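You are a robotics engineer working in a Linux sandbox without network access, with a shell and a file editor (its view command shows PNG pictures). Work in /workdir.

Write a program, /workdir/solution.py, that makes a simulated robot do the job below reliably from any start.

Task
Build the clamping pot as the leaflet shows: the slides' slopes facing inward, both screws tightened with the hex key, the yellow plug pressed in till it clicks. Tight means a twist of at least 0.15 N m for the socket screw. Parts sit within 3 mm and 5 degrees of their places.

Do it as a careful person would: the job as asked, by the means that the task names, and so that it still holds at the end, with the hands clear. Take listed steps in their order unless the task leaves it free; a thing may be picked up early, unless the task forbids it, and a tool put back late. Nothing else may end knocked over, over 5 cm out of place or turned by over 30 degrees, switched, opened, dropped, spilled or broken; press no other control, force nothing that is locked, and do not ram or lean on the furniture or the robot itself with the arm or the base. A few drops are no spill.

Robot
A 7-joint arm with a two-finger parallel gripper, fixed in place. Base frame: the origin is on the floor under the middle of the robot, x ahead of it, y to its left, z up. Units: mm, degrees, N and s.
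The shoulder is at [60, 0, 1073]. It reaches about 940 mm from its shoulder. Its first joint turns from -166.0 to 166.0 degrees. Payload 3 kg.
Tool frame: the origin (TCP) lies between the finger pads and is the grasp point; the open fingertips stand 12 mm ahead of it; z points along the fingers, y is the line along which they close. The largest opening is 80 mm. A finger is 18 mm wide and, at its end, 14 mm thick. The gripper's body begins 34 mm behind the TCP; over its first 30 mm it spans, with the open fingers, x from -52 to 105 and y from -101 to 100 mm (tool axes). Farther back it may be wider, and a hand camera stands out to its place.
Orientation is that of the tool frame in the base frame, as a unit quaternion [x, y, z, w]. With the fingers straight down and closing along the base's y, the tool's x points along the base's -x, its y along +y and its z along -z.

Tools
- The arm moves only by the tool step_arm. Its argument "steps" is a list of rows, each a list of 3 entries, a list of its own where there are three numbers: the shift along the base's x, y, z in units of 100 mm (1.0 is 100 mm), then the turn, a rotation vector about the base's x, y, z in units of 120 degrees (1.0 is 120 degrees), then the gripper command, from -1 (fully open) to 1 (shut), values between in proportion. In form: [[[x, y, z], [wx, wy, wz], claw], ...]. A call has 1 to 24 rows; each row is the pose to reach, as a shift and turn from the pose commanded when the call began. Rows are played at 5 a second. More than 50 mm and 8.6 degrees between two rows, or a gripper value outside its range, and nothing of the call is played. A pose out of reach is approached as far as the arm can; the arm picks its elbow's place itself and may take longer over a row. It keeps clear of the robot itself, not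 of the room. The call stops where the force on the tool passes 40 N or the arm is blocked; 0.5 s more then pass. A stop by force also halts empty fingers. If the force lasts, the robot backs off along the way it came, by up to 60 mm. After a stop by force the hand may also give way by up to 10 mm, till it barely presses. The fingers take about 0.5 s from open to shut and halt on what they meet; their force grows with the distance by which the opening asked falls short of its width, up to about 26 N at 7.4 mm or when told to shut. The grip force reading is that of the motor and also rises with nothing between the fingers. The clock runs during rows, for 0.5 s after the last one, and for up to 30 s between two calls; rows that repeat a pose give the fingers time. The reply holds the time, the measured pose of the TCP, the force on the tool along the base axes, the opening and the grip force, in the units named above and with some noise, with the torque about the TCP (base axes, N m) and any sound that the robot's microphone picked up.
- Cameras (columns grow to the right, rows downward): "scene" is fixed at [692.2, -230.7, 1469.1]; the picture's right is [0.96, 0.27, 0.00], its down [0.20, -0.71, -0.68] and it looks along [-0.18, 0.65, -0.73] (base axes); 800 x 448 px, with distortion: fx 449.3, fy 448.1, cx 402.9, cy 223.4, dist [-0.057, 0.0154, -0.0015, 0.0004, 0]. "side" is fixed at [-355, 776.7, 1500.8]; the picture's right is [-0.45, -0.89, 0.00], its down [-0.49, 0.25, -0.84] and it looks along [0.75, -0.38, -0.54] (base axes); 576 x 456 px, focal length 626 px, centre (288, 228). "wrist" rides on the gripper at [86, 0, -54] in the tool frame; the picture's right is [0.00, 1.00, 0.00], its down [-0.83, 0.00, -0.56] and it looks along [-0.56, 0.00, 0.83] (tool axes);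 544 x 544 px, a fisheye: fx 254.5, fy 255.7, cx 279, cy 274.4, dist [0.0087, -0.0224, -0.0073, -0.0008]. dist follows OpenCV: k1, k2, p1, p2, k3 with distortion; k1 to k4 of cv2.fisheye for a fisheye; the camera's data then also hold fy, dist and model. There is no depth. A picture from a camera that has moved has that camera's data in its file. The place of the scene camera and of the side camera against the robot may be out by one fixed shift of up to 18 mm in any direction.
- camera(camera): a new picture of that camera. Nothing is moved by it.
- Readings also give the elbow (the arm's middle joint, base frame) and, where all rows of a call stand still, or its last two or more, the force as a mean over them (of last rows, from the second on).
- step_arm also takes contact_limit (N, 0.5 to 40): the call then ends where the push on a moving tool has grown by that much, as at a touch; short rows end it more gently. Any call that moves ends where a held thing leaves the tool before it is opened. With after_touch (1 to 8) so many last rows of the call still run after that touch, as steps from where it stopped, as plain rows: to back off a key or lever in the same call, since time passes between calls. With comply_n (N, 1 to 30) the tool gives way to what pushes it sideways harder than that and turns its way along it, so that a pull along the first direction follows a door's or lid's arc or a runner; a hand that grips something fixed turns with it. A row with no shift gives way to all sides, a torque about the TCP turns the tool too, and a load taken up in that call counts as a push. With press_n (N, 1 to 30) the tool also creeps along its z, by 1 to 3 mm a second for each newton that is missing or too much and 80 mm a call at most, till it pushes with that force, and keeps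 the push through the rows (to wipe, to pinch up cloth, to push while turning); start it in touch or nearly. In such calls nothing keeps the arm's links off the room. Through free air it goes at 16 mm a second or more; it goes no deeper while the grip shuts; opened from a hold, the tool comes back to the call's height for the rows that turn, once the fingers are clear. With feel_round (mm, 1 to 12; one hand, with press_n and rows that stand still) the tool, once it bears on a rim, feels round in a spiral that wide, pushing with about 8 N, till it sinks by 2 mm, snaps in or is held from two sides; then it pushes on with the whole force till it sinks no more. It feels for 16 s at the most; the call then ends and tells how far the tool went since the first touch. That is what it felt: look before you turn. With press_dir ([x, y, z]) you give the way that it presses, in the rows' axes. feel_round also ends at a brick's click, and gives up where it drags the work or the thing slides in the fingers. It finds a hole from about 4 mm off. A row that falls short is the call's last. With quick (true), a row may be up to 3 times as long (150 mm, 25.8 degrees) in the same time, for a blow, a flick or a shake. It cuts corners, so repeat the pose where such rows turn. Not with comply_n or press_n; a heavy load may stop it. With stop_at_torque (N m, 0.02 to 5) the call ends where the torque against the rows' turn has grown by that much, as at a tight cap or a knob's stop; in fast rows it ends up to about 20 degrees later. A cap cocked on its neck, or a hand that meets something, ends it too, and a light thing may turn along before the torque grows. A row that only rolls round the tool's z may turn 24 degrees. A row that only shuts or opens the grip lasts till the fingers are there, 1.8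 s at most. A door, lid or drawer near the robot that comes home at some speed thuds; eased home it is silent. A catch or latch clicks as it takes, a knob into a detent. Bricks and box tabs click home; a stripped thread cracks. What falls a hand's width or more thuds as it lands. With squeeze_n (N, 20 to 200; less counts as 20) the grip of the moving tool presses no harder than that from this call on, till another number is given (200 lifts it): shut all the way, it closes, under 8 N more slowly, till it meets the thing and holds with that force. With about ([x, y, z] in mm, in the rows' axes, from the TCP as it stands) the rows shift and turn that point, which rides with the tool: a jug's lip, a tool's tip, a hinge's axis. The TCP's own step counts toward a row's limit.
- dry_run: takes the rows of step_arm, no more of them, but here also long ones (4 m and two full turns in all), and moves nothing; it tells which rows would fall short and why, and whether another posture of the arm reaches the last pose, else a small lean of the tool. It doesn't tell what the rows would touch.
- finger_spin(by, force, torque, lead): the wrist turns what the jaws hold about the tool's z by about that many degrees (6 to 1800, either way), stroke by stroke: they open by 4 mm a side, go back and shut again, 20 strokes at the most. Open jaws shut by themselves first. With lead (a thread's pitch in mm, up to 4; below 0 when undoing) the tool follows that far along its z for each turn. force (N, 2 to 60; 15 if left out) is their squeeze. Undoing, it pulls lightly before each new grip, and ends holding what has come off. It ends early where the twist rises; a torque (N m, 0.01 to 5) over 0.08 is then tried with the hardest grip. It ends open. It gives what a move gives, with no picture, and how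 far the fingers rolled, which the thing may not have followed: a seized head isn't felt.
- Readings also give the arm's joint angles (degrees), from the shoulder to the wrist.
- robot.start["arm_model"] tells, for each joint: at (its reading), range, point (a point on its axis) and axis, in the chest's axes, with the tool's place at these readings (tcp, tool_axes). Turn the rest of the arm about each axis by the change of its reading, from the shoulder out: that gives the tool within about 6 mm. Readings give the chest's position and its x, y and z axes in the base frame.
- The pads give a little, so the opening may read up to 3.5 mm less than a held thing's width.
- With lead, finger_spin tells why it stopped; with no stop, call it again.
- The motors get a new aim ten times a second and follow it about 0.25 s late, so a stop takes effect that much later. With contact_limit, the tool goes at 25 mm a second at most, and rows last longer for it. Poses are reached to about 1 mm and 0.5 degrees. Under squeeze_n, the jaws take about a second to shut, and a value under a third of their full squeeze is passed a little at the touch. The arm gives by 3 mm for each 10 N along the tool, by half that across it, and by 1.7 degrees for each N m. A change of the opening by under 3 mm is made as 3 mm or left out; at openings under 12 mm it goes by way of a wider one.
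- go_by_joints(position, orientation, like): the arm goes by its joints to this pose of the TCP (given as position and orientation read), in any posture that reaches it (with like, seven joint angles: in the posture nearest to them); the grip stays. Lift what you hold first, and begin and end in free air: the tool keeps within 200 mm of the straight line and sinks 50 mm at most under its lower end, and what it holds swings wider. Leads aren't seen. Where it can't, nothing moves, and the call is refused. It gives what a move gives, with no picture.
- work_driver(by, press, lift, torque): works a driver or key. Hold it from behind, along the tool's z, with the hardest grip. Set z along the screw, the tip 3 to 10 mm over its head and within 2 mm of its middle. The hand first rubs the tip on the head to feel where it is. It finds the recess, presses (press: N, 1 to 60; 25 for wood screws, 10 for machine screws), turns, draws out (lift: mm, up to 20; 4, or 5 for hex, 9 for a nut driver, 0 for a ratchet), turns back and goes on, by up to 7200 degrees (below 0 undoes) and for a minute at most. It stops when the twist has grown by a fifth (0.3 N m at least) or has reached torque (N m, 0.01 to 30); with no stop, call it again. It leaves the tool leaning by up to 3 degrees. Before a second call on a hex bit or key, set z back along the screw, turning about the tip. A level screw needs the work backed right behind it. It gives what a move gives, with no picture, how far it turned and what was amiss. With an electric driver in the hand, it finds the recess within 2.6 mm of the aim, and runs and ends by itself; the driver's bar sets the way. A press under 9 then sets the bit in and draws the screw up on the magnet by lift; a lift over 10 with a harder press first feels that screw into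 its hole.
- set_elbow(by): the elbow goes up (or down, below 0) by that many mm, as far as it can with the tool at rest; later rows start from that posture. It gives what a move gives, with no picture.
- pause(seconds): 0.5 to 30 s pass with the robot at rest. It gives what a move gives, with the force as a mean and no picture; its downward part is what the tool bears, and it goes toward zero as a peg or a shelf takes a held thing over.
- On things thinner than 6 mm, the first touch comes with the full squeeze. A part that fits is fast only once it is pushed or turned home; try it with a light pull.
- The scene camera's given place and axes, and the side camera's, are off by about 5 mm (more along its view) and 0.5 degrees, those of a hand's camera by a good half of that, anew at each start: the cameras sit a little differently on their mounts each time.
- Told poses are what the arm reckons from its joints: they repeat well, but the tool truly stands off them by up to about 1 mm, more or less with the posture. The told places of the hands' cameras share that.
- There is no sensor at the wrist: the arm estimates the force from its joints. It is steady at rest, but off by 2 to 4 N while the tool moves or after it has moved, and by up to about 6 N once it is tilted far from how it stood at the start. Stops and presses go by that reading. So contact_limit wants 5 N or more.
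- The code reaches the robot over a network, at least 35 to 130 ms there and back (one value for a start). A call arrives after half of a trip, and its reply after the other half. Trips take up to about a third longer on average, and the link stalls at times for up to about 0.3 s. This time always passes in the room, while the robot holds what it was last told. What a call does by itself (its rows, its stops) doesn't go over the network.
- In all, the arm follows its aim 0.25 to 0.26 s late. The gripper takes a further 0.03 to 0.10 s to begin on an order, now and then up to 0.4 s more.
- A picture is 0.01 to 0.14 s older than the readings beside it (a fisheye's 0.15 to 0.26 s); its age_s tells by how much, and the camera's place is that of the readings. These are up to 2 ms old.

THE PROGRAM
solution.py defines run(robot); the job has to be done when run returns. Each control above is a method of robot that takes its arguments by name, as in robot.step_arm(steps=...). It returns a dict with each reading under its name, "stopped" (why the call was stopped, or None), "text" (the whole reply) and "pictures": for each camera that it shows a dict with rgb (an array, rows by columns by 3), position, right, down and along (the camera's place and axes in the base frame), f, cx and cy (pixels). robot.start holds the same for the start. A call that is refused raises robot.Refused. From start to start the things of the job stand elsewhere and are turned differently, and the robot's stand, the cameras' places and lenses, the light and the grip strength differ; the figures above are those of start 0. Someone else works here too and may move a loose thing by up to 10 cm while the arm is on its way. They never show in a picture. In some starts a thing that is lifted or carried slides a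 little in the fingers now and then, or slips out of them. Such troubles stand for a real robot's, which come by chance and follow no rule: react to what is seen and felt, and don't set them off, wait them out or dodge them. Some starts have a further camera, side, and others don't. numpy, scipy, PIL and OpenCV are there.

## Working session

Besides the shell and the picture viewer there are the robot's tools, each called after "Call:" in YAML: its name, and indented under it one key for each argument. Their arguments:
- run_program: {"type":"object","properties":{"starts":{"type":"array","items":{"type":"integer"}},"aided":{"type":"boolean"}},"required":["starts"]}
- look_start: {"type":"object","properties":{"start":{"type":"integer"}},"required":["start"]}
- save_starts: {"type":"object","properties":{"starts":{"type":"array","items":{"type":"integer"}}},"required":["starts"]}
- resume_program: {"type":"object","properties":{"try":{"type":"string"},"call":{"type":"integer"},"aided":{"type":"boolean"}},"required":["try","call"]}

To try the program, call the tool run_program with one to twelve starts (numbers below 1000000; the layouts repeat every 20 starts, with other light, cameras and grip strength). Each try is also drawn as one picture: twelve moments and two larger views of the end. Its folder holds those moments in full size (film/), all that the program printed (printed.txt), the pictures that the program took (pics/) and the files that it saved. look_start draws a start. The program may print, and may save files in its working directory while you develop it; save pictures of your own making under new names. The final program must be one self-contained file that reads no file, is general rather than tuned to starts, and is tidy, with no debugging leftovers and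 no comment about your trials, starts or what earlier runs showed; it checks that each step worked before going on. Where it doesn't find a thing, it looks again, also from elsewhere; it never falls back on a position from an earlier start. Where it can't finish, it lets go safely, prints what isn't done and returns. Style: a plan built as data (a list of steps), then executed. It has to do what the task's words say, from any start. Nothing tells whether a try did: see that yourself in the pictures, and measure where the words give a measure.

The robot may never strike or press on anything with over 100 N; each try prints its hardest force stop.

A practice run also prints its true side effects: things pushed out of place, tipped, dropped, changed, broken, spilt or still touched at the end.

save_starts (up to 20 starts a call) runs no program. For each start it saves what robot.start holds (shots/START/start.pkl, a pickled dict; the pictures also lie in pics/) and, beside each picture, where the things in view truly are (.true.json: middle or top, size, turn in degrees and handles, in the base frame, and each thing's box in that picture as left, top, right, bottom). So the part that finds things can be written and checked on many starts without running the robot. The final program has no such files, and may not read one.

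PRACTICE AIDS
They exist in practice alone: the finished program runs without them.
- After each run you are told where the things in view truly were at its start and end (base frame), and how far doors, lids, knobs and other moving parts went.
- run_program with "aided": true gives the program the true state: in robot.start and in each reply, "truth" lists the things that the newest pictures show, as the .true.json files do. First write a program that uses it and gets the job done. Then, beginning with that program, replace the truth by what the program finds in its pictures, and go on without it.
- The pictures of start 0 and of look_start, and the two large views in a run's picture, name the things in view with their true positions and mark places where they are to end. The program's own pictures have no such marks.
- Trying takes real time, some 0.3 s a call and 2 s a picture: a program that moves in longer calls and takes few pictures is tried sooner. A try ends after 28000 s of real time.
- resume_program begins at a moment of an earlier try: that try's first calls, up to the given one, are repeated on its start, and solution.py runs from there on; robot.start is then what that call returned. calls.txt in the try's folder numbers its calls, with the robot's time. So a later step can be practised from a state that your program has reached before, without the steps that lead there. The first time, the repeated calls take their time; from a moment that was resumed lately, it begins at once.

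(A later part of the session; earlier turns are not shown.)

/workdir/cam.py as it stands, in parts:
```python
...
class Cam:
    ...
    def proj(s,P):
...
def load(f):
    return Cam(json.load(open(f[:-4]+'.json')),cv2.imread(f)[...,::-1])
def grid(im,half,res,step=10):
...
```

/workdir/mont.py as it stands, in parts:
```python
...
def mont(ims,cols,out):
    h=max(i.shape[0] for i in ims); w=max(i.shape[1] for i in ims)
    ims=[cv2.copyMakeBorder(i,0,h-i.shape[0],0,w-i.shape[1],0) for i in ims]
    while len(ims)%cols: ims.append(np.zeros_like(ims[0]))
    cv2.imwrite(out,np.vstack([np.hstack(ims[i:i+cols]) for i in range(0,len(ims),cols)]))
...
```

View /workdir/pics/a.png

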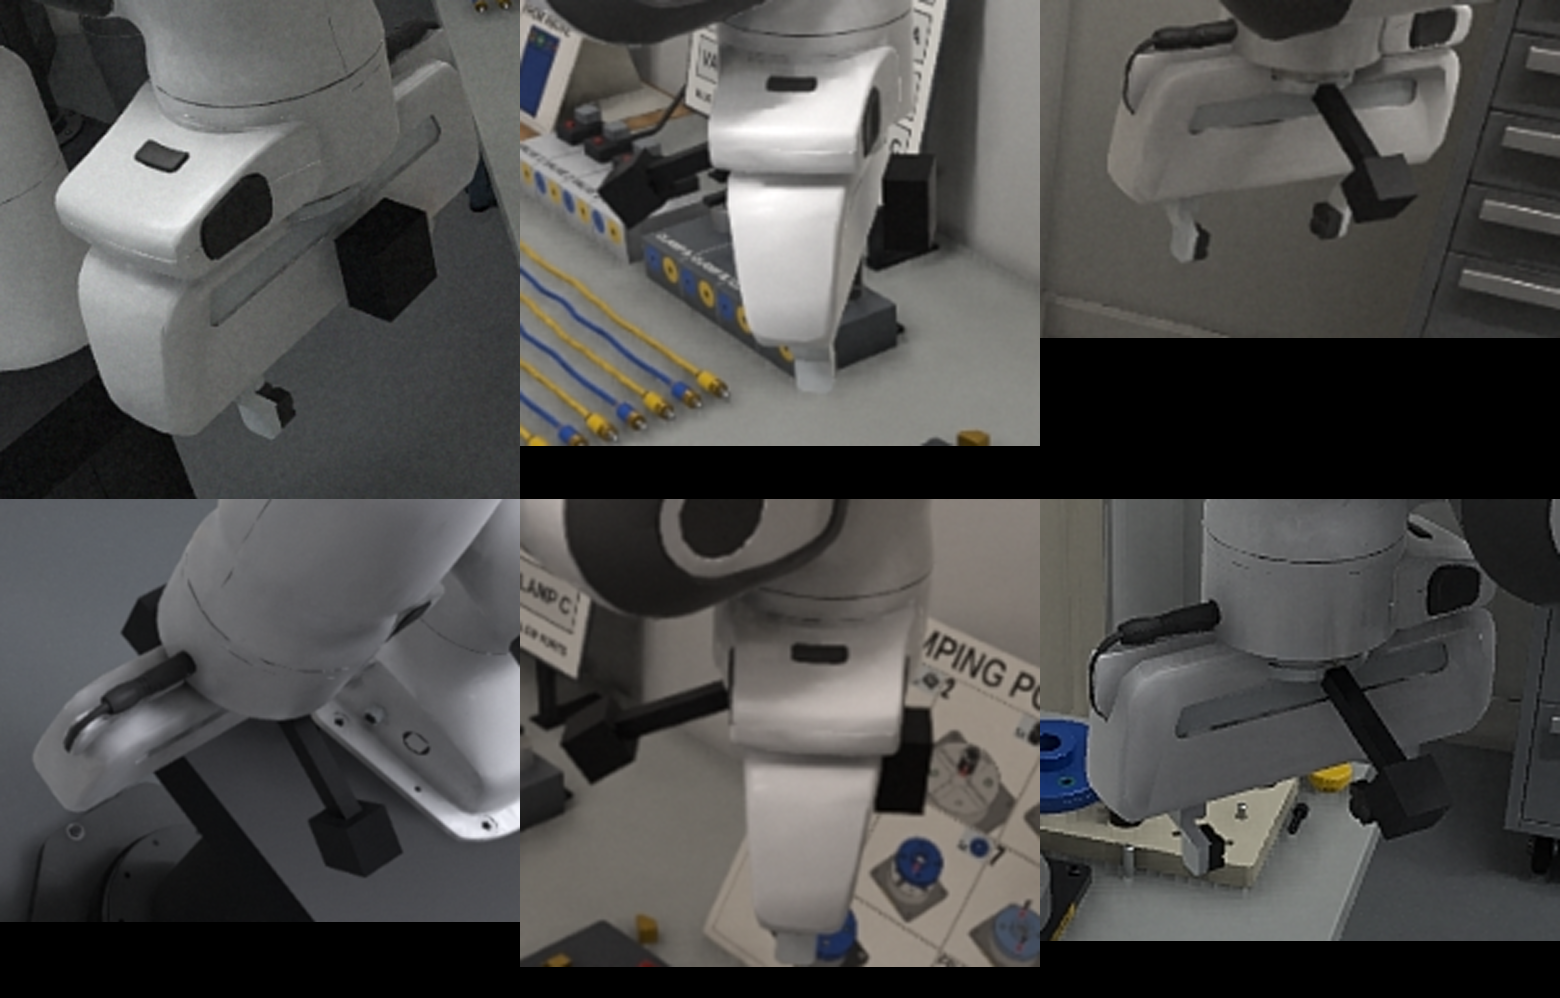

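```bash
cd /workdir; python3 - <<'E'
import re,json,glob,numpy as np,pickle
from scipy.spatial.transform import Rotation as Rot
np.set_printoptions(precision=4,suppress=True,linewidth=200)
txt=open('runs/003_start3/printed.txt').read().split('\n')
V=pickle.load(open('runs/003_start3/views.pkl','rb'))
print(V[0]['text'],V[0]['taken'])
i=0
for l in txt:
    if l.startswith('position'): p=np.array(json.loads(l[10:]))
    if l.startswith('orientation'): q=json.loads(l[13:])
    if l.startswith('cam '):
        w=V[i]['pictures']['wrist']; i+=1; R=Rot.from_quat(q).as_matrix()
        print(p,(R.T@(w['position']-p)).round(1),R.T@w['along'],R.T@w['right'],w['age_s'])
E
python3 - <<'E'
import sys; sys.path.insert(0,'/workdir')
from cam import *; from mont import mont
from scipy.spatial.transform import Rotation as Rot
ims=[]
for s in (2,13,4,5):
    d=pickle.load(open(f'/workdir/shots/{s}/start.pkl','rb')); c=Cam(d['pictures']['scene'])
    p=np.array(d['position']); print(c.p-p)
    g=np.arange(-130,130.1,.33); X,Z=np.meshgrid(g,-g)
    uv=c.proj(p+np.stack([X,0*X,Z+60],-1)).astype(np.float32)
    ims.append(grid(cv2.remap(np.ascontiguousarray(c.rgb[...,::-1]),uv[...,0],uv[...,1],cv2.INTER_CUBIC),130,.33,20))
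mont(ims[:2],2,'/workdir/pics/a.png')
E
```

```text
taken 
[527.9 511.1 950.6] [ 87.    0.7 -53.2] [-0.5604 -0.0022  0.8282] [-0.0027  1.      0.0007] 0.177
[527.6 511.2 850.5] [ 87.1   0.8 -53.9] [-0.56   -0.0019  0.8285] [-0.001   1.      0.0016] 0.182
[527.8 511.  815.2] [ 87.    0.5 -53.8] [-0.5624 -0.0006  0.8269] [-0.001  1.    -0.   ] 0.193
[528.  510.5 815.4] [ 87.3  -0.1 -54.2] [-0.5611 -0.0009  0.8278] [0.0024 1.     0.0026] 0.176
[527.8 510.9 814.8] [ 86.3   0.9 -54.3] [-0.5615  0.0011  0.8274] [-0.0005  1.     -0.0018] 0.168
[555.4 539.1 815.2] [ 87.1   0.3 -54. ] [-0.5625  0.0003  0.8268] [0.001  1.0001 0.0004] 0.178
[691.7 387.1 900.3] [ 86.9  -0.3 -53.7] [-0.56   -0.0012  0.8285] [-0.0008  1.      0.001 ] 0.198
[691.8 386.9 845.8] [ 87.    0.5 -53.6] [-0.5607  0.      0.828 ] [0.0001 1.     0.0001] 0.172
[595.  355.9 900.1] [ 86.7   0.4 -54. ] [-0.5598  0.0006  0.8286] [ 0.0002  1.     -0.0006] 0.197
[596.  356.5 844.7] [ 86.9   0.5 -54.2] [-0.5604  0.0002  0.8282] [-0.0001  1.     -0.0002] 0.171
[599.8 224.2 900.6] [ 86.7   0.6 -54.3] [-0.5594 -0.0027  0.8289] [-0.0019  1.      0.002 ] 0.19
[318.8 694.6 795.6] [ 87.5   0.4 -53.6] [-0.5602 -0.0003  0.8284] [0.0001 1.     0.0003] 0.179
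[343.1 615.3 795. ] [ 87.    0.5 -54.3] [-0.5605  0.      0.8282] [0.0001 1.     0.0001] 0.179
[384.1 648.5 795.6] [ 86.9   0.4 -53.6] [-0.5602 -0.0002  0.8283] [0.0002 1.     0.0004] 0.189
[385.6 735.8 795.5] [ 86.9   0.5 -53.6] [-0.5601 -0.0015  0.8284] [0.0001 1.     0.0019] 0.185
[ 120.2 -640.3  338. ]
[ -20.6 -575.4  381.3]
[ 140.1 -609.6  366.7]
[  91.3 -712.9  328.6]
```

```bash
cd /workdir; cat > dev.py <<'E'
import numpy as np, pickle, time
from scipy.spatial.transform import Rotation as Rot
np.set_printoptions(precision=2,suppress=True,linewidth=200)
def ori(yaw, tilt=0, roll=0):
    # tilt>0: camera goes up
    return Rot.from_euler('z',yaw,degrees=True)*Rot.from_euler('yx',[tilt,roll],degrees=True)*Rot.from_quat([0,1,0,0])
class A:
    def __init__(s,robot):
        s.r=robot; s.take(robot.start); s.g=1-s.w/40 if s.w<79 else -1; s.views=[]
    def take(s,r):
        s.last=r; s.p=np.array(r['position']); s.R=Rot.from_quat(r['orientation']); s.w=r['gripper_width']; s.F=np.array(r['force']); return r
    def go(s,p,R=None,step=45,settle=0,**k):
        R=s.R if R is None else R
        d=np.array(p)-s.p; w=(R*s.R.inv()).as_rotvec(degrees=True)
        n=int(max(1,np.ceil(np.linalg.norm(d)/step),np.ceil(np.linalg.norm(w)/8)))
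        fr=[(i+1)/n for i in range(n)]+[1]*settle; f0=0
        for i in range(0,len(fr),24):
            ch=fr[i:i+24]
            s.take(s.r.step_arm(steps=[[list(d*(f-f0)/100),list(w*(f-f0)/120),s.g] for f in ch],**k)); f0=ch[-1]
            if s.last['stopped']: print('STOP',s.last['stopped']); break
        if 'out of reach' in s.last['text']: print('REACH',p)
        return s.last
    def by(s,d,**k): return s.go(s.p+np.array(d),**k)
    def grip(s,w,**k):
        s.g=float(np.clip(1-w/40,-1,1)); return s.take(s.r.step_arm(steps=[[[0,0,0],[0,0,0],s.g]]*3,**k))
    def say(s,tag=''):
        r=s.last; e=(s.R*Rot.from_quat([0,1,0,0]).inv()).as_euler('ZYX',degrees=True)
        extra=[l for l in r['text'].split('\n') if not l.startswith(('t:','position','orientation','force','moment','gripper_','joint','elbow','chest'))]
        print(tag,'t',r['t'],s.p,e,'F',s.F,'M',r['moment'],'w',s.w,r['gripper_force'],r['stopped'],extra)
    def snap(s,tag='',cam='wrist'):
        r=dict(s.r.camera(camera=cam)); v=dict(r['pictures'][cam]); v.update(tag=tag,cam=cam,truth=r.get('truth'),tcp=s.p.copy(),q=s.R.as_quat(),w=s.w,j=s.last['joint angles']); s.views.append(v); return v
    def save(s): pickle.dump(s.views,open('views.pkl','wb'))
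E
cat > solution.py <<'E'
import sys; sys.path.insert(0,'/workdir')
from dev import *
def run(robot):
    a=A(robot); T=robot.start['truth']
    get=lambda n:[t for t in T if n in t['name']]
    h=np.array(get('housing')[0]['centre'])
    def view(tag,tgt,yaw,tilt,dist):
        R=ori(yaw,tilt); p=np.array(tgt)-R.apply([86-.5625*dist,0,-54+.827*dist])
        a.go(p,R); a.say('a'); a.go(p,R,settle=2); a.say(tag); v=a.snap(tag)
        print('   cam in tool',a.R.inv().apply(v['position']-a.p),1000*a.R.inv().apply(v['along']),1000*a.R.inv().apply(v['right']))
    a.go([h[0],h[1],950],ori(45))
    top=[h[0],h[1],784]
    for yaw,tilt,dist in [(45,0,150),(45,30,150),(45,-15,170),(0,0,150),(-45,0,150),(-45,30,150),(45,0,200),(90,0,150),(135,0,150),(135,30,150)]:
        view('housing',top,yaw,tilt,dist)
    a.go([h[0]-100,h[1]-100,950],ori(45))
    # hand outline
    for cam in ('scene','side'):
        c=robot.start['pictures'][cam]; d=a.p-c['position']; az=np.degrees(np.arctan2(d[1],d[0]))
        yaw=(az+90-45+90)%180-90+45
        a.go(a.p,ori(yaw),settle=2); a.snap('hand',cam)
    a.go(a.p,ori(45))
    for w in (60,40,20,10,0,80):
        a.grip(w); a.say('w%d'%w); a.snap('fingers')
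    # leaflet
    for u in (-110,0,110):
        a.go([h[0]+u*.7+40,h[1]-u*.7+40,930],ori(45,-15),settle=2); a.snap('leaflet')
    a.go([h[0],h[1],950],ori(45))
    c=get('cover')[0]['centre']
    for yaw,tilt,dist in [(45,25,170),(45,0,170),(0,0,170),(-45,0,170)]:
        view('cover',[c[0],c[1],790],yaw,tilt,dist)
    a.go([a.p[0],a.p[1],950],ori(45))
    for t in get('slide')[:3]+get('spring')[:1]:
        c=t['centre']; a.go([c[0],c[1],900],ori(45))
        for yaw,tilt,dist in [(45,30,135),(45,0,135),(100,0,135),(10,0,135)]:
            view(t['name'],c,yaw,tilt,dist)
        a.by([0,0,100])
    a.save()
E
```

```text
(no output)
```

Call:
run_program:
  starts: [6]
  aided: true

```text
start 6: the program ran to its end; ended at 139 s after 125 calls; force stops 0; side effects: none; picture: runs/004_start6/film.png
truly, at the start (base frame, mm): pot housing middle [496.0, 366.0, 762.0], turned -48.0 degrees; bronze slide middle [289.0, 497.0, 760.0], turned -90.0 degrees; die spring middle [362.0, 439.0, 760.0], turned 52.0 degrees; bronze slide middle [316.0, 473.0, 760.0], turned 66.0 degrees; die spring middle [392.0, 479.0, 760.0], turned 52.0 degrees; bronze slide middle [373.0, 568.0, 760.0], turned 129.0 degrees; die spring middle [423.0, 518.0, 760.0], turned 52.0 degrees; bronze slide middle [432.0, 597.0, 760.0], turned -47.0 degrees; die spring middle [453.0, 558.0, 760.0], turned 52.0 degrees; centre bush middle [596.0, 214.0, 779.0], turned -45.0 degrees; pot cover middle [692.0, 246.0, 780.0], turned -45.0 degrees; dowel pin middle [625.0, 310.0, 755.0], turned 35.0 degrees; dowel pin middle [570.0, 247.0, 755.0], turned 28.0 degrees; socket screw middle [559.0, 187.0, 763.0], turned -45.0 degrees; chip plug middle [600.0, 83.0, 766.0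], turned -45.0 degrees; orange hex key middle [638.0, 121.0, 799.0], turned 45.0 degrees
truly, at the end (base frame, mm): pot housing middle [496.0, 366.0, 762.0], turned -48.0 degrees; bronze slide middle [289.0, 497.0, 760.0], turned -90.0 degrees; die spring middle [362.0, 439.0, 760.0], turned 52.0 degrees; bronze slide middle [316.0, 473.0, 760.0], turned 66.0 degrees; die spring middle [392.0, 479.0, 760.0], turned 52.0 degrees; bronze slide middle [373.0, 568.0, 760.0], turned 129.0 degrees; die spring middle [423.0, 518.0, 760.0], turned 52.0 degrees; bronze slide middle [432.0, 597.0, 760.0], turned -47.0 degrees; die spring middle [453.0, 558.0, 760.0], turned 52.0 degrees; centre bush middle [596.0, 214.0, 779.0], turned -45.0 degrees; pot cover middle [692.0, 246.0, 780.0], turned -45.0 degrees; dowel pin middle [570.0, 247.0, 755.0], turned 28.0 degrees; socket screw middle [559.0, 187.0, 763.0], turned -45.0 degrees; chip plug middle [600.0, 83.0, 766.0], turned -45.0 degrees; slide board middle [385.0, 516.0, 748.0], turned -37.0 degrees; yellow hose plug middle [147.0, 656.0, 747.0], turned -136.0 degrees
0.2   826.06] [  -1.58 1000.     -0.89]
a t 112.5 [380.3 575.  817.6] [45.03  0.    0.  ] F [-1.1 -0.7  0.6] M [0.08, 0.08, 0.04] w 80.0 0.1 None []
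bronze slide t 113.7 [379.9 575.1 817.5] [45.03  0.    0.  ] F [-0.7 -0.7  0.6] M [0.07, 0.11, 0.0] w 80.0 0.1 None ['mean force: [-0.77, -0.77, 0.6]']
   cam in tool [ 86.2   -0.59 -54.3 ] [-563.28   -1.55  826.3 ] [ -2.05 999.99   0.6 ]
a t 115.8 [371.4 577.7 817.9] [100.14  -0.01   0.16] F [-1.  -0.8 -0.7] M [0.18, 0.1, 0.17] w 80.0 0.0 None []
bronze slide t 117.0 [371.2 577.8 817.8] [99.82  0.19 -0.31] F [ 0.8 -0.2 -1.1] M [0.13, 0.24, 0.14] w 80.0 0.1 None ['mean force: [-0.27, -0.52, -0.96]']
   cam in tool [ 86.59  -0.56 -54.01] [-563.7    -1.06  825.96] [  -0.02 1000.06    1.21]
a t 120.1 [382.9 569.8 817.3] [ 9.98 -0.14  0.33] F [-0.2 -1.1 -0.9] M [0.15, 0.05, 0.08] w 80.0 0.0 None []
bronze slide t 121.3 [383.1 569.9 817.4] [10.1   0.13 -0.22] F [-0.4 -1.4 -0.5] M [0.17, 0.04, 0.09] w 80.0 0.0 None ['mean force: [-0.25, -1.45, -0.55]']
   cam in tool [ 85.92  -0.57 -54.  ] [-564.32    1.82  825.58] [   0.06 1000.     -2.11]
a t 125.7 [388.2 465.  805.7] [44.78 29.99 -0.06] F [-0.6 -0.5  1.4] M [0.19, -0.05, 0.04] w 80.0 0.1 None []
die spring t 126.9 [388.5 465.8 804.3] [44.7  29.76 -0.17] F [-0.7  0.3  1.2] M [0.09, -0.09, 0.11] w 80.0 0.2 None ['mean force: [-0.65, 0.2, 1.22]']
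   cam in tool [ 86.06  -0.55 -54.24] [-563.16    1.03  826.36] [  -1.09 1000.     -1.98]
a t 128.4 [369.8 446.3 818. ] [45.13  0.26 -0.02] F [-1.   0.   0.4] M [0.09, -0.11, -0.05] w 80.0 0.1 None []
die spring t 129.6 [368.7 446.5 817.2] [45.13 -0.09  0.21] F [ 0.4 -0.7 -1.1] M [0.03, 0.06, -0.11] w 80.0 0.0 None ['mean force: [0.47, -0.65, -0.72]']
   cam in tool [ 86.4   -0.52 -54.03] [-564.36   -0.76  825.57] [  -0.93 1000.      0.19]
a t 131.7 [360.6 449.1 818. ] [100.14   0.01  -0.16] F [-0.9 -0.9 -0.8] M [0.12, -0.04, 0.06] w 80.0 0.0 None []
die spring t 132.9 [360.1 448.3 817.7] [99.82  0.01 -0.16] F [ 0.1 -2.5 -1.7] M [0.28, 0.0, 0.07] w 80.0 0.1 None ['mean force: [0.13, -2.4, -1.63]']
   cam in tool [ 86.74  -0.47 -54.08] [-563.7    -0.29  826.07] [ -1.1  999.96  -0.52]
a t 136.0 [372.2 440.2 817.5] [9.98 0.21 0.25] F [ 0.7 -0.4 -0.2] M [0.13, 0.1, -0.04] w 80.0 0.0 None []
die spring t 137.2 [371.6 441.3 817.7] [10.1  -0.23 -0.02] F [ 0.8 -0.5  0.6] M [0.08, 0.18, -0.1] w 80.0 0.2 None ['mean force: [0.78, -0.75, 0.33]']
   cam in tool [ 85.83  -0.64 -54.04] [-564.39    0.76  825.46] [   0.26 1000.04   -0.65]
```

```bash
cd /workdir; head -30 runs/004_start6/printed.txt | cut -c1-150; grep '^w' runs/004_start6/printed.txt| cut -c1-150; python3 - <<'E'
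from cam import *; from mont import mont
from scipy.spatial.transform import Rotation as Rot
V=pickle.load(open('runs/004_start6/views.pkl','rb'))
print([(i,v['tag']) for i,v in enumerate(V)])
ims=[]
for v in V:
  if v['tag']=='hand':
    c=Cam(v); p=v['tcp']; R=Rot.from_quat(v['q']); print(R.inv().apply(c.p-p))
    g=np.arange(-130,130.1,.33); X,Z=np.meshgrid(g,-g)
    uv=c.proj(p+R.apply(np.stack([X,0*X,-(Z+60)],-1).reshape(-1,3)).reshape(*X.shape,3)).astype(np.float32)
    ims.append(grid(cv2.remap(np.ascontiguousarray(c.rgb[...,::-1]),uv[...,0],uv[...,1],cv2.INTER_CUBIC),130,.33,20))
mont(ims[:2],2,'/workdir/pics/a.png')
mont([cv2.resize(v['rgb'][250:470,70:490,::-1],None,fx=1.8,fy=1.8,interpolation=cv2.INTER_CUBIC) for v in V if v['tag']=='fingers'],2,'pics/b.png')
E
```

```text
a t 3.7 [497.7 366.8 854.1] [44.92 -0.09  0.21] F [ 0.6 -2.   0.5] M [0.22, 0.09, -0.05] w 80.0 0.0 None []
housing t 4.9 [497.4 367.  854.3] [44.92 -0.09  0.21] F [ 0.6 -1.7  0.7] M [0.2, 0.09, -0.03] w 80.0 0.0 None ['mean force: [0.66, -1.71, 0.7]']
   cam in tool [ 86.11  -0.69 -54.13] [-563.57   -0.73  825.97] [  -1.19 1000.      0.1 ]
a t 7.2 [521.6 391.3 843.5] [45.13 29.92 -0.12] F [-1.6 -1.6  1.6] M [0.28, -0.17, 0.18] w 80.0 0.0 None []
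housing t 9.1 [521.6 391.4 843.6] [45.13 29.92 -0.12] F [-1.7 -1.6  1.6] M [0.27, -0.17, 0.18] w 80.0 0.0 None ['mean force: [-1.67, -1.53, 1.56]']
   cam in tool [ 86.23  -0.71 -54.56] [-563.68    0.97  826.03] [ -0.18 999.99  -1.38]
a t 11.0 [473.5 344.9 866.6] [ 45.06 -15.04  -0.02] F [ 0.  -0.1 -3.2] M [0.18, -0.01, -0.05] w 80.0 0.1 None []
housing t 12.2 [474.3 342.9 863.9] [ 45.05 -14.83   0.07] F [ 0.2 -0.4 -1.8] M [0.21, -0.01, -0.05] w 80.0 0.1 None ['mean force: [0.26, -0.25, -1.63]
   cam in tool [ 86.19  -0.41 -54.06] [-563.29   -0.84  826.32] [ -1.06 999.99   0.24]
a t 14.1 [496.9 365.8 854.3] [-0.34 -0.11  0.  ] F [ 1.1 -0.8 -1.2] M [0.05, 0.13, 0.03] w 80.0 0.1 None []
housing t 15.3 [497.8 365.8 853.9] [0.34 0.   0.  ] F [ 0.6 -1.4 -0.5] M [0.15, 0.07, 0.05] w 80.0 0.0 None ['mean force: [0.83, -1.27, -0.53]']
   cam in tool [ 85.9   -0.48 -54.2 ] [-563.91   -0.18  825.8 ] [  -2.   1000.01   -1.2 ]
a t 17.2 [497.1 365.1 854.2] [-45.39   0.04   0.11] F [ 0.1 -0.4  0. ] M [0.03, 0.22, -0.05] w 80.0 0.0 None []
housing t 18.4 [497.2 365.  854.4] [-44.67   0.04   0.11] F [-0.3  0.5 -1.1] M [-0.01, 0.18, -0.06] w 80.0 0.1 None ['mean force: [-0.22, 0.44, -1.0]'
   cam in tool [ 85.6    0.31 -53.83] [-562.8     0.43  826.57] [  -1.85 1000.     -1.75]
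a t 19.9 [521.6 340.  844.2] [-45.15  30.02   0.07] F [ 1.4  0.5 -2.1] M [0.09, 0.17, 0.12] w 80.0 0.0 None []
housing t 21.2 [521.6 340.6 843.2] [-44.7   30.06  -0.07] F [ 0.7 -0.7  0.5] M [0.15, 0.13, -0.01] w 80.0 0.2 None ['mean force: [0.68, -0.78, 0.44]']
   cam in tool [ 85.71   0.38 -54.5 ] [-563.26    1.48  826.29] [   0.05 1000.     -1.86]
a t 24.3 [477.1 347.5 895.3] [44.92 -0.04  0.11] F [ 1.5 -0.9 -0.6] M [0.13, 0.29, -0.08] w 80.0 0.1 None []
housing t 25.5 [477.5 347.2 895.3] [44.67 -0.19 -0.45] F [ 0.2 -2.3 -0.7] M [0.3, 0.11, -0.13] w 80.0 0.1 None ['mean force: [0.23, -2.24, -0.73]']
   cam in tool [ 86.02  -1.14 -54.07] [-563.73    1.55  825.96] [   0.73 1000.02   -1.53]
a t 27.4 [496.2 367.8 854.4] [90.41  0.4   0.24] F [-0.3 -1.3  0.8] M [-0.01, 0.02, -0.03] w 80.0 0.1 None []
housing t 28.6 [496.5 367.1 854.1] [89.84 -0.08  0.08] F [ 0.7 -0.2 -0.6] M [-0.08, 0.1, -0.1] w 80.0 0.2 None ['mean force: [0.73, -0.31, -0.55]']
   cam in tool [ 86.62  -0.47 -53.92] [-564.14   -1.97  825.6 ] [  -1.97 1000.01    1.12]
a t 30.6 [494.1 367.5 853.3] [134.87   0.11  -0.04] F [ 0.5 -2.   1. ] M [0.23, 0.11, 0.06] w 80.0 0.1 None []
housing t 31.8 [495.  366.9 854.5] [134.87   0.11  -0.04] F [-0.9 -2.3  0.2] M [0.21, 0.01, 0.05] w 80.0 0.1 None ['mean force: [-0.87, -2.3, 0.23]']
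   cam in tool [ 86.79   0.04 -54.04] [-563.04   -0.24  826.36] [  0.64 999.99   0.73]
a t 33.4 [470.  391.3 843.9] [135.2   29.38  -0.2 ] F [ 0.5 -2.2  0. ] M [0.19, 0.03, 0.05] w 80.0 0.1 None []
housing t 34.6 [470.7 392.3 843.8] [134.8   30.05   0.06] F [-0.1 -2.  -0.2] M [0.15, 0.01, 0.11] w 80.0 0.0 None ['mean force: [-0.05, -2.0, -0.11]']
   cam in tool [ 86.78   0.24 -54.12] [-561.48   -1.5   827.45] [  -1.44 1000.      0.74]
w60 t 43.3 [395.8 266.3 950.4] [45.03  0.04 -0.11] F [-0.1 -1.9  0.5] M [0.18, 0.18, -0.06] w 60.1 0.0 None ['mean force: [-0.13, -1.97, 0.48]']
w40 t 44.8 [395.8 266.3 950.4] [45.03  0.04 -0.11] F [-0.1 -1.9  0.5] M [0.18, 0.17, -0.08] w 39.9 0.0 None ['mean force: [-0.12, -1.95, 0.52]']
w20 t 46.3 [395.8 266.3 950.4] [45.03  0.04 -0.11] F [-0.2 -1.9  0.6] M [0.19, 0.17, -0.08] w 19.9 0.1 None ['mean force: [-0.16, -1.95, 0.53]']
w10 t 47.9 [395.8 266.3 950.4] [45.03  0.04 -0.11] F [-0.1 -1.9  0.5] M [0.19, 0.17, -0.08] w 10.1 0.0 None ['mean force: [-0.19, -1.91, 0.52]']
w0 t 49.4 [395.8 266.3 950.4] [45.03  0.04 -0.11] F [-0.1 -1.9  0.5] M [0.18, 0.17, -0.08] w 0.0 23.6 None ['mean force: [-0.2, -1.9, 0.5]']
w80 t 51.1 [395.8 266.3 950.4] [45.03  0.04 -0.11] F [-0.1 -1.9  0.4] M [0.18, 0.17, -0.08] w 80.0 0.1 None ['mean force: [-0.15, -1.87, 0.5]']
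[(0, 'housing'), (1, 'housing'), (2, 'housing'), (3, 'housing'), (4, 'housing'), (5, 'housing'), (6, 'housing'), (7, 'housing'), (8, 'housing'), (9, 'housing'), (10, 'hand'), (11, 'hand'), (12, 'fingers'), (13, 'fingers'), (14, 'fingers'), (15, 'fingers'), (16, 'fingers'), (17, 'fingers'), (18, 'leaflet'), (19, 'leaflet'), (20, 'leaflet'), (21, 'cover'), (22, 'cover'), (23, 'cover'), (24, 'cover'), (25, 'bronze slide'), (26, 'bronze slide'), (27, 'bronze slide'), (28, 'bronze slide'), (29, 'bronze slide'), (30, 'bronze slide'), (31, 'bronze slide'), (32, 'bronze slide'), (33, 'bronze slide'), (34, 'bronze slide'), (35, 'bronze slide'), (36, 'bronze slide'), (37, 'die spring'), (38, 'die spring'), (39, 'die spring'), (40, 'die spring')]
[  -1.60913705  574.66382417 -441.38603271]
[   2.00792065 1185.24560199 -875.46197588]
```

View /workdir/pics/a.png

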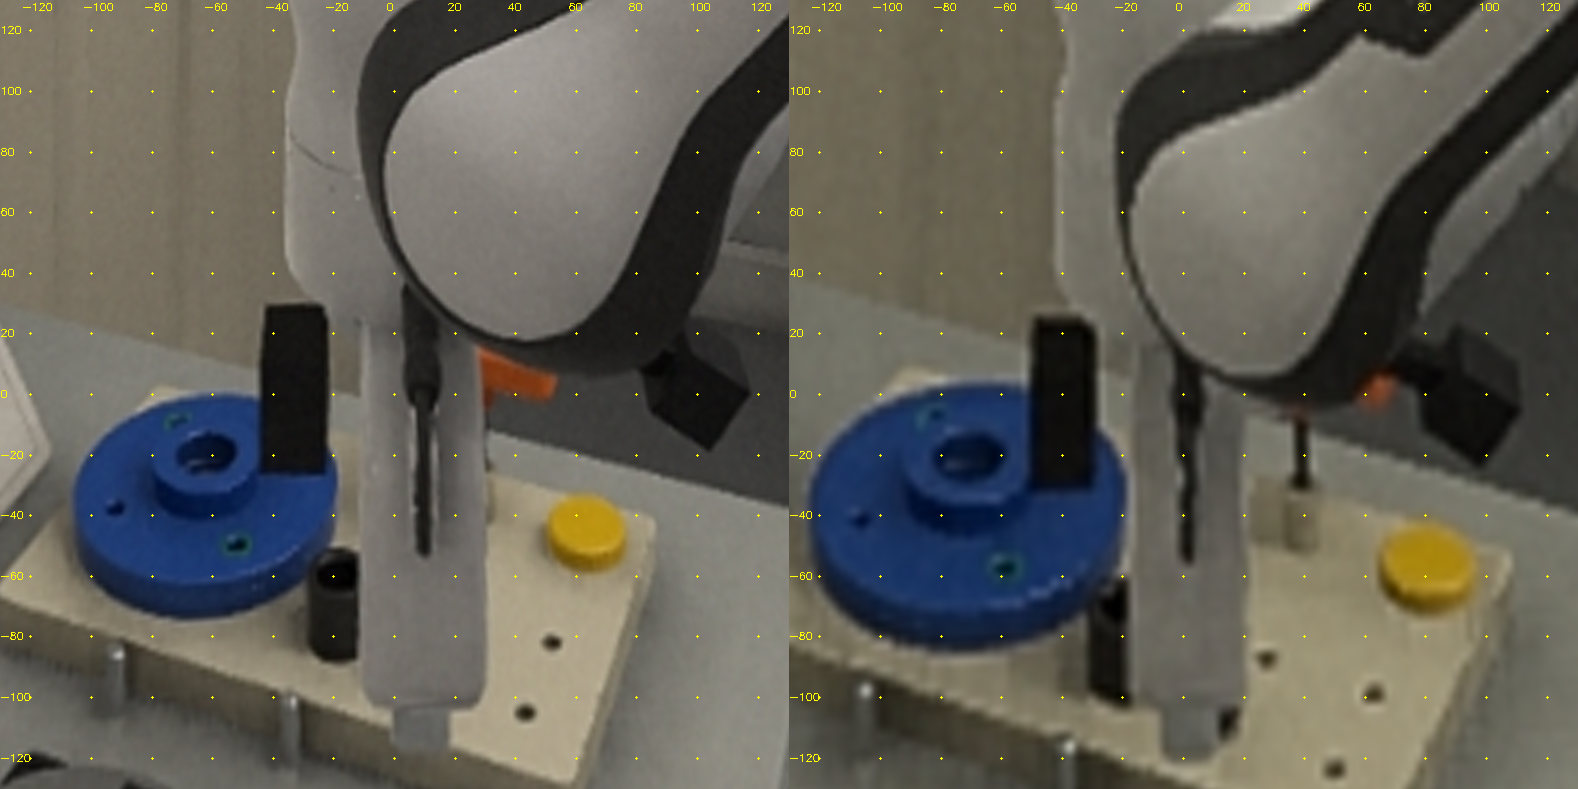

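View /workdir/pics/b.png

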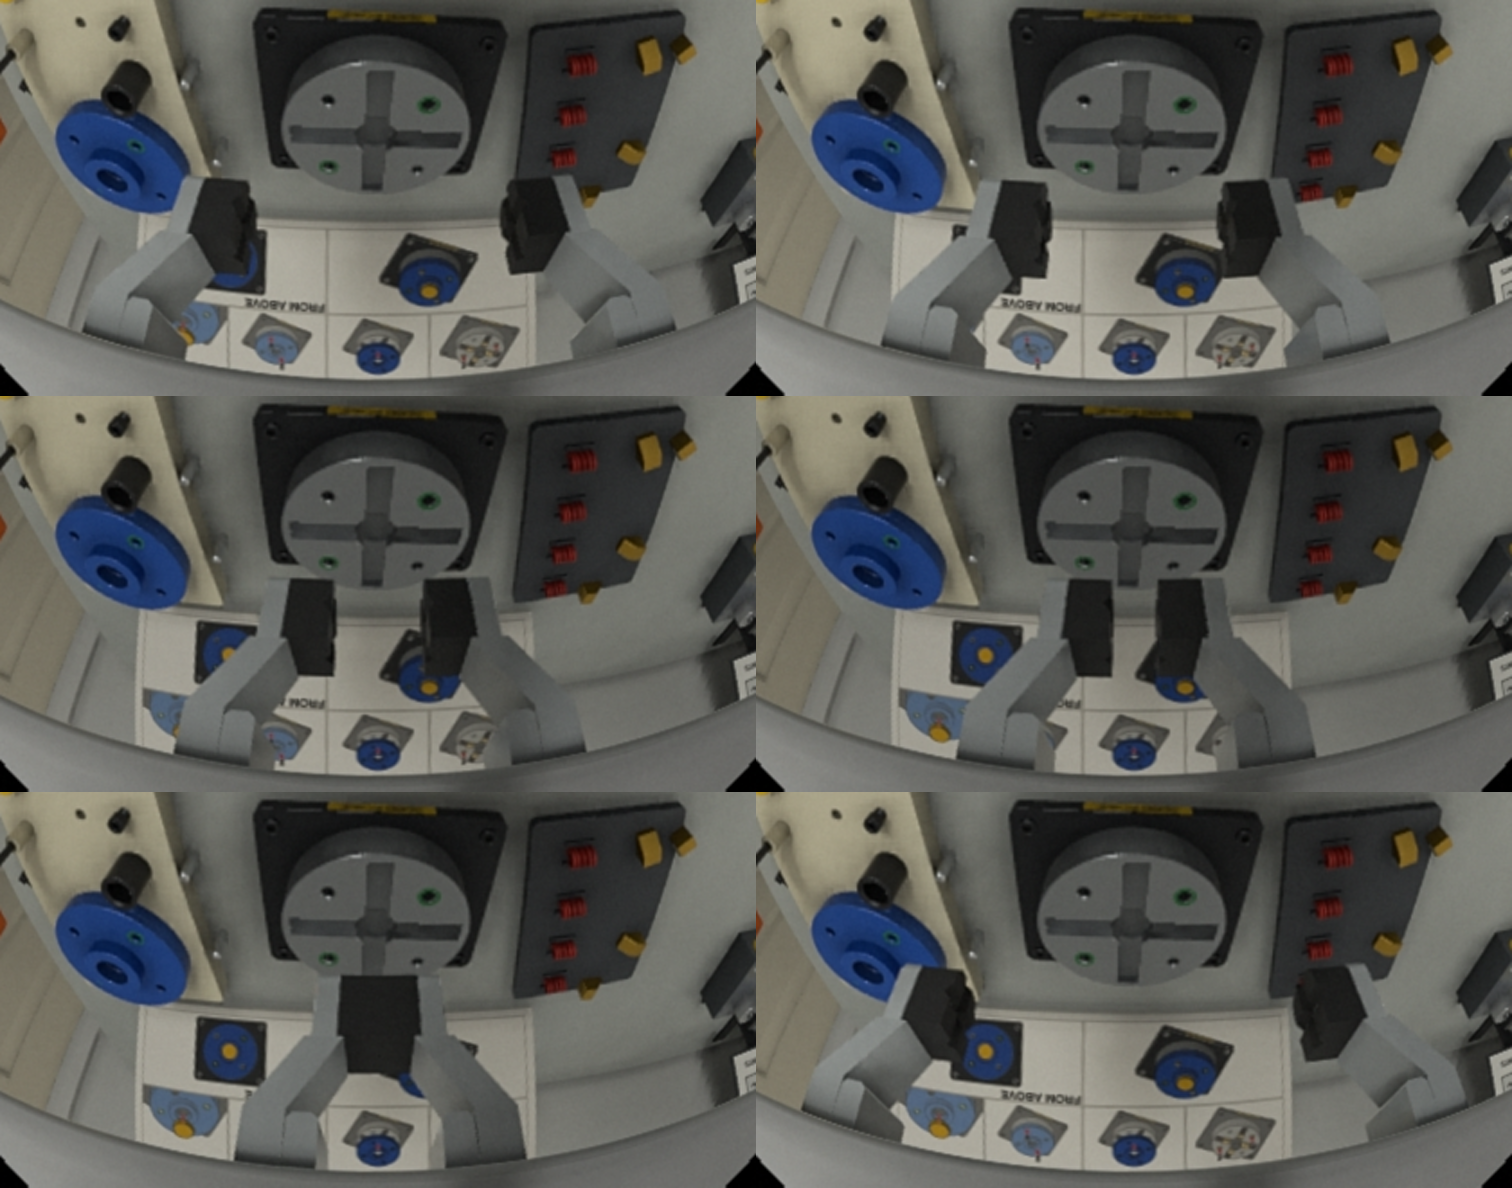

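```bash
cd /workdir; cat > fit0.py <<'E'
from cam import *
from scipy.spatial.transform import Rotation as Rot
from scipy.optimize import least_squares
from scipy.ndimage import map_coordinates
np.set_printoptions(precision=2,suppress=True,linewidth=200)
def feat(rgb):
    g=cv2.GaussianBlur(rgb.astype(np.float32),(0,0),.6); return np.log(g+12)
def search(F,uv,n,w):
    s=np.arange(-w-1,w+1.01,.5); t=np.stack([-n[:,1],n[:,0]],1); pr=0
    for o in (-1,0,1):
        q=(uv[:,None]+s[None,:,None]*n[:,None]+o*t[:,None]).astype(np.float32)
        pr=pr+cv2.remap(F,q[...,0],q[...,1],cv2.INTER_CUBIC)/3
    g=np.linalg.norm(pr[:,2:]-pr[:,:-2],axis=2); s=s[1:-1]
    pk=(g[:,1:-1]>=g[:,:-2])&(g[:,1:-1]>g[:,2:])
    i=np.argmax(pk*g[:,1:-1]*np.exp(-.5*(s[1:-1]/w)**2),1)+1; r=np.arange(len(uv))
    a,b,c=g[r,i-1],g[r,i],g[r,i+1]
    return s[i]+.25*(a-c)/np.minimum(a-2*b+c,-1e-6), b*pk[r,i-1]
def circ(c,r,n):
    a=np.arange(n)*2*np.pi/n; return np.c_[c[0]+r*np.cos(a),c[1]+r*np.sin(a),0*a+c[2]],np.c_[-np.sin(a),np.cos(a),0*a]
def seg(a,b,n):
    a=np.array(a,float);b=np.array(b,float); return a+(b-a)*((np.arange(n)+.5)/n)[:,None],np.tile((b-a)/np.linalg.norm(b-a),(n,1))
def rz(a): return Rot.from_euler('z',a,degrees=True).as_matrix()
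def model(g):
    hw,hl,hx,rg,ro=g; L=[circ([0,0,0],ro,80)]
    for s in (1,-1): L.append(circ([s*hx,s*hx,0],rg,30))
    for k in range(4):
        R=rz(90*k)
        for P,T in (seg([18,hw,0],[hl-2,hw,0],14),seg([18,-hw,0],[hl-2,-hw,0],14),seg([hl,-hw+2,0],[hl,hw-2,0],8)): L.append((P@R.T,T@R.T))
    return np.vstack([l[0] for l in L]),np.vstack([l[1] for l in L])
def moved(c,x):
    d=Cam(c.d); d.p=c.p+c.R@x[:3]; d.R=c.R@Rot.from_rotvec(x[3:],degrees=True).as_matrix(); return d
if __name__=='__main__':
    V=[v for v in pickle.load(open('runs/004_start6/views.pkl','rb')) if v['tag']=='housing']
    Fs=[feat(v['rgb']) for v in V]
    for mode in ('cam','tcp'):
        C=[Cam(v) for v in V]
        if mode=='tcp':
            for c,v in zip(C,V):
                R=Rot.from_quat(v['q']).as_matrix(); c.p=v['tcp']+R@[86.2,0,-54.1]
        x=np.r_[np.zeros(6),496,366,784,-48,8.3,59.5,32.5,7.5,65,np.zeros(6*len(V))]
        def cams(x,free): return [moved(c,x[:6]+free*x[15+6*i:21+6*i]) for i,c in enumerate(C)]
        def world(x):
            P,T=model(x[10:15]); R=rz(x[9]); return P@R.T+x[6:9],T@R.T
        for w,free in [(12,0),(8,0),(5,0),(3,0),(2,1),(1.5,1)]:
            P,T=world(x); obs=[]
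            for c,F in zip(cams(x,free),Fs):
                uv=c.proj(P); t=c.proj(P+T*.1)-uv; t/=np.linalg.norm(t,axis=1)[:,None]; n=np.c_[-t[:,1],t[:,0]]
                d,b=search(F,uv,n,w); obs.append((uv+n*d[:,None],n,np.clip(b/.1,0,1)*(b>.03)))
            def res(x):
                P,_=world(x); 
                return np.concatenate([((c.proj(P)-u)*n).sum(1)*b for c,(u,n,b) in zip(cams(x,free),obs)]+[x[:6]*np.r_[[.1]*3,[1]*3],x[15:]*np.tile([1,1,1,8,8,8],len(V))*.3,(x[10:15]-[8.3,59.5,32.5,7.5,65])*(30 if w>4 else .01)])
            r=least_squares(res,x,loss='soft_l1' if w>4 else 'cauchy',f_scale=max(.3,w/8),max_nfev=15); x=r.x
            print(mode,w,x[:15],np.median(abs(r.fun[r.fun!=0])))
        print(np.array([np.r_[c.R@e[:3],c.R@e[3:]] for c,e in zip(C,x[15:].reshape(-1,6))]))
E
time python3 fit0.py
```

```text
cam 12 [ -0.89  -1.52   0.8   -0.23   0.29  -0.01 496.41 365.27 784.02 -48.15   8.11  59.51  32.48   4.07  65.02] 0.47143520689974977
cam 8 [ -1.07  -1.73   0.41  -0.27   0.37  -0.04 496.45 365.26 784.01 -48.12   8.14  59.48  32.49   3.76  65.19] 0.3388023782430257
cam 5 [ -1.22  -1.93   0.3   -0.35   0.42  -0.13 496.46 365.29 784.06 -48.02   8.17  59.47  32.5    3.77  65.22] 0.30012773095563205
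cam 3 [ -1.24  -2.04  -0.85  -0.36   0.43  -0.14 496.48 365.3  784.01 -48.01   8.26  59.95  32.78   3.78  65.75] 0.27452266850278556
cam 2 [ -0.42  -1.96  -0.19  -0.41   0.14   0.17 496.14 364.89 784.92 -48.38   8.18  59.36  32.44   3.73  65.11] 0.22208931475451216
cam 1.5 [ -0.42  -1.99  -0.2   -0.41   0.13   0.17 496.16 364.87 784.91 -48.38   8.18  59.37  32.45   3.73  65.12] 0.22037486578104398
[[-0.05  0.01  0.07 -0.11 -0.04  0.03]
 [ 0.26  0.16  0.11 -0.25  0.23  0.  ]
 [ 0.24  0.05 -0.05  0.04  0.02 -0.03]
 [-0.36 -0.24 -0.52 -0.03 -0.25  0.01]
 [-0.41 -0.39 -0.05 -0.15 -0.13  0.03]
 [ 0.35  0.25 -0.01 -0.29  0.31 -0.14]
 [-0.17  0.3   0.02 -0.02  0.1  -0.08]
 [-0.34 -0.2   0.15  0.01  0.07 -0.02]
 [-0.33 -0.1   0.07 -0.01  0.02  0.06]
 [ 0.8   0.26  0.13 -0.27  0.33  0.07]]
tcp 12 [ -0.2   -1.7    0.57  -0.31   0.08   0.17 495.9  365.64 784.22 -48.41   8.11  59.53  32.45   3.96  65.02] 0.43903452884058297
tcp 8 [ -0.17  -1.76   0.1   -0.32   0.08   0.25 495.91 365.67 784.28 -48.49   8.15  59.48  32.49   3.75  65.19] 0.35738627726530864
tcp 5 [ -0.22  -1.94  -0.01  -0.38   0.1    0.21 495.91 365.7  784.33 -48.44   8.17  59.48  32.5    3.76  65.22] 0.32813420070096455
tcp 3 [ -0.2   -2.12  -1.63  -0.42   0.08   0.21 495.95 365.71 784.26 -48.43   8.28  60.15  32.9    3.78  65.97] 0.2878600230856346
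tcp 2 [ -0.39  -1.96  -0.45  -0.41   0.13   0.17 495.59 365.27 784.98 -48.38   8.19  59.42  32.48   3.73  65.18] 0.22459651098667793
tcp 1.5 [ -0.38  -1.98  -0.41  -0.41   0.12   0.18 495.62 365.25 784.97 -48.39   8.19  59.41  32.48   3.73  65.17] 0.21974996264754465
[[ 0.01  0.    0.07 -0.11 -0.04  0.04]
 [ 0.38  0.17  0.47 -0.25  0.23  0.  ]
 [ 0.05  0.19 -0.11  0.05  0.01 -0.03]
 [-0.56 -0.33 -0.47 -0.03 -0.25  0.  ]
 [-0.28 -0.28 -0.34 -0.14 -0.13  0.04]
 [ 0.49  0.41  0.03 -0.27  0.3  -0.14]
 [ 0.23  0.05  0.   -0.02  0.1  -0.08]
 [-0.4  -0.18 -0.06  0.01  0.07 -0.02]
 [-0.51 -0.1  -0.03 -0.01  0.03  0.06]
 [ 0.49  0.18  0.38 -0.29  0.35  0.07]]
real	0m8.255s
user	0m15.155s
sys	0m0.140s
```

```bash
cd /workdir; python3 - <<'E'
from cam import *; from mont import mont
V=pickle.load(open('runs/004_start6/views.pkl','rb'))
ims=[cv2.convertScaleAbs(cv2.resize(v['rgb'][230:320,235:325,::-1],None,fx=4.4,fy=4.4,interpolation=cv2.INTER_CUBIC),alpha=1.8) for v in V[25:41]]
mont(ims,4,'pics/a.png')
mont([v['rgb'][...,::-1] for v in V[18:24]],3,'pics/b.png')
E
```

```text
(no output)
```

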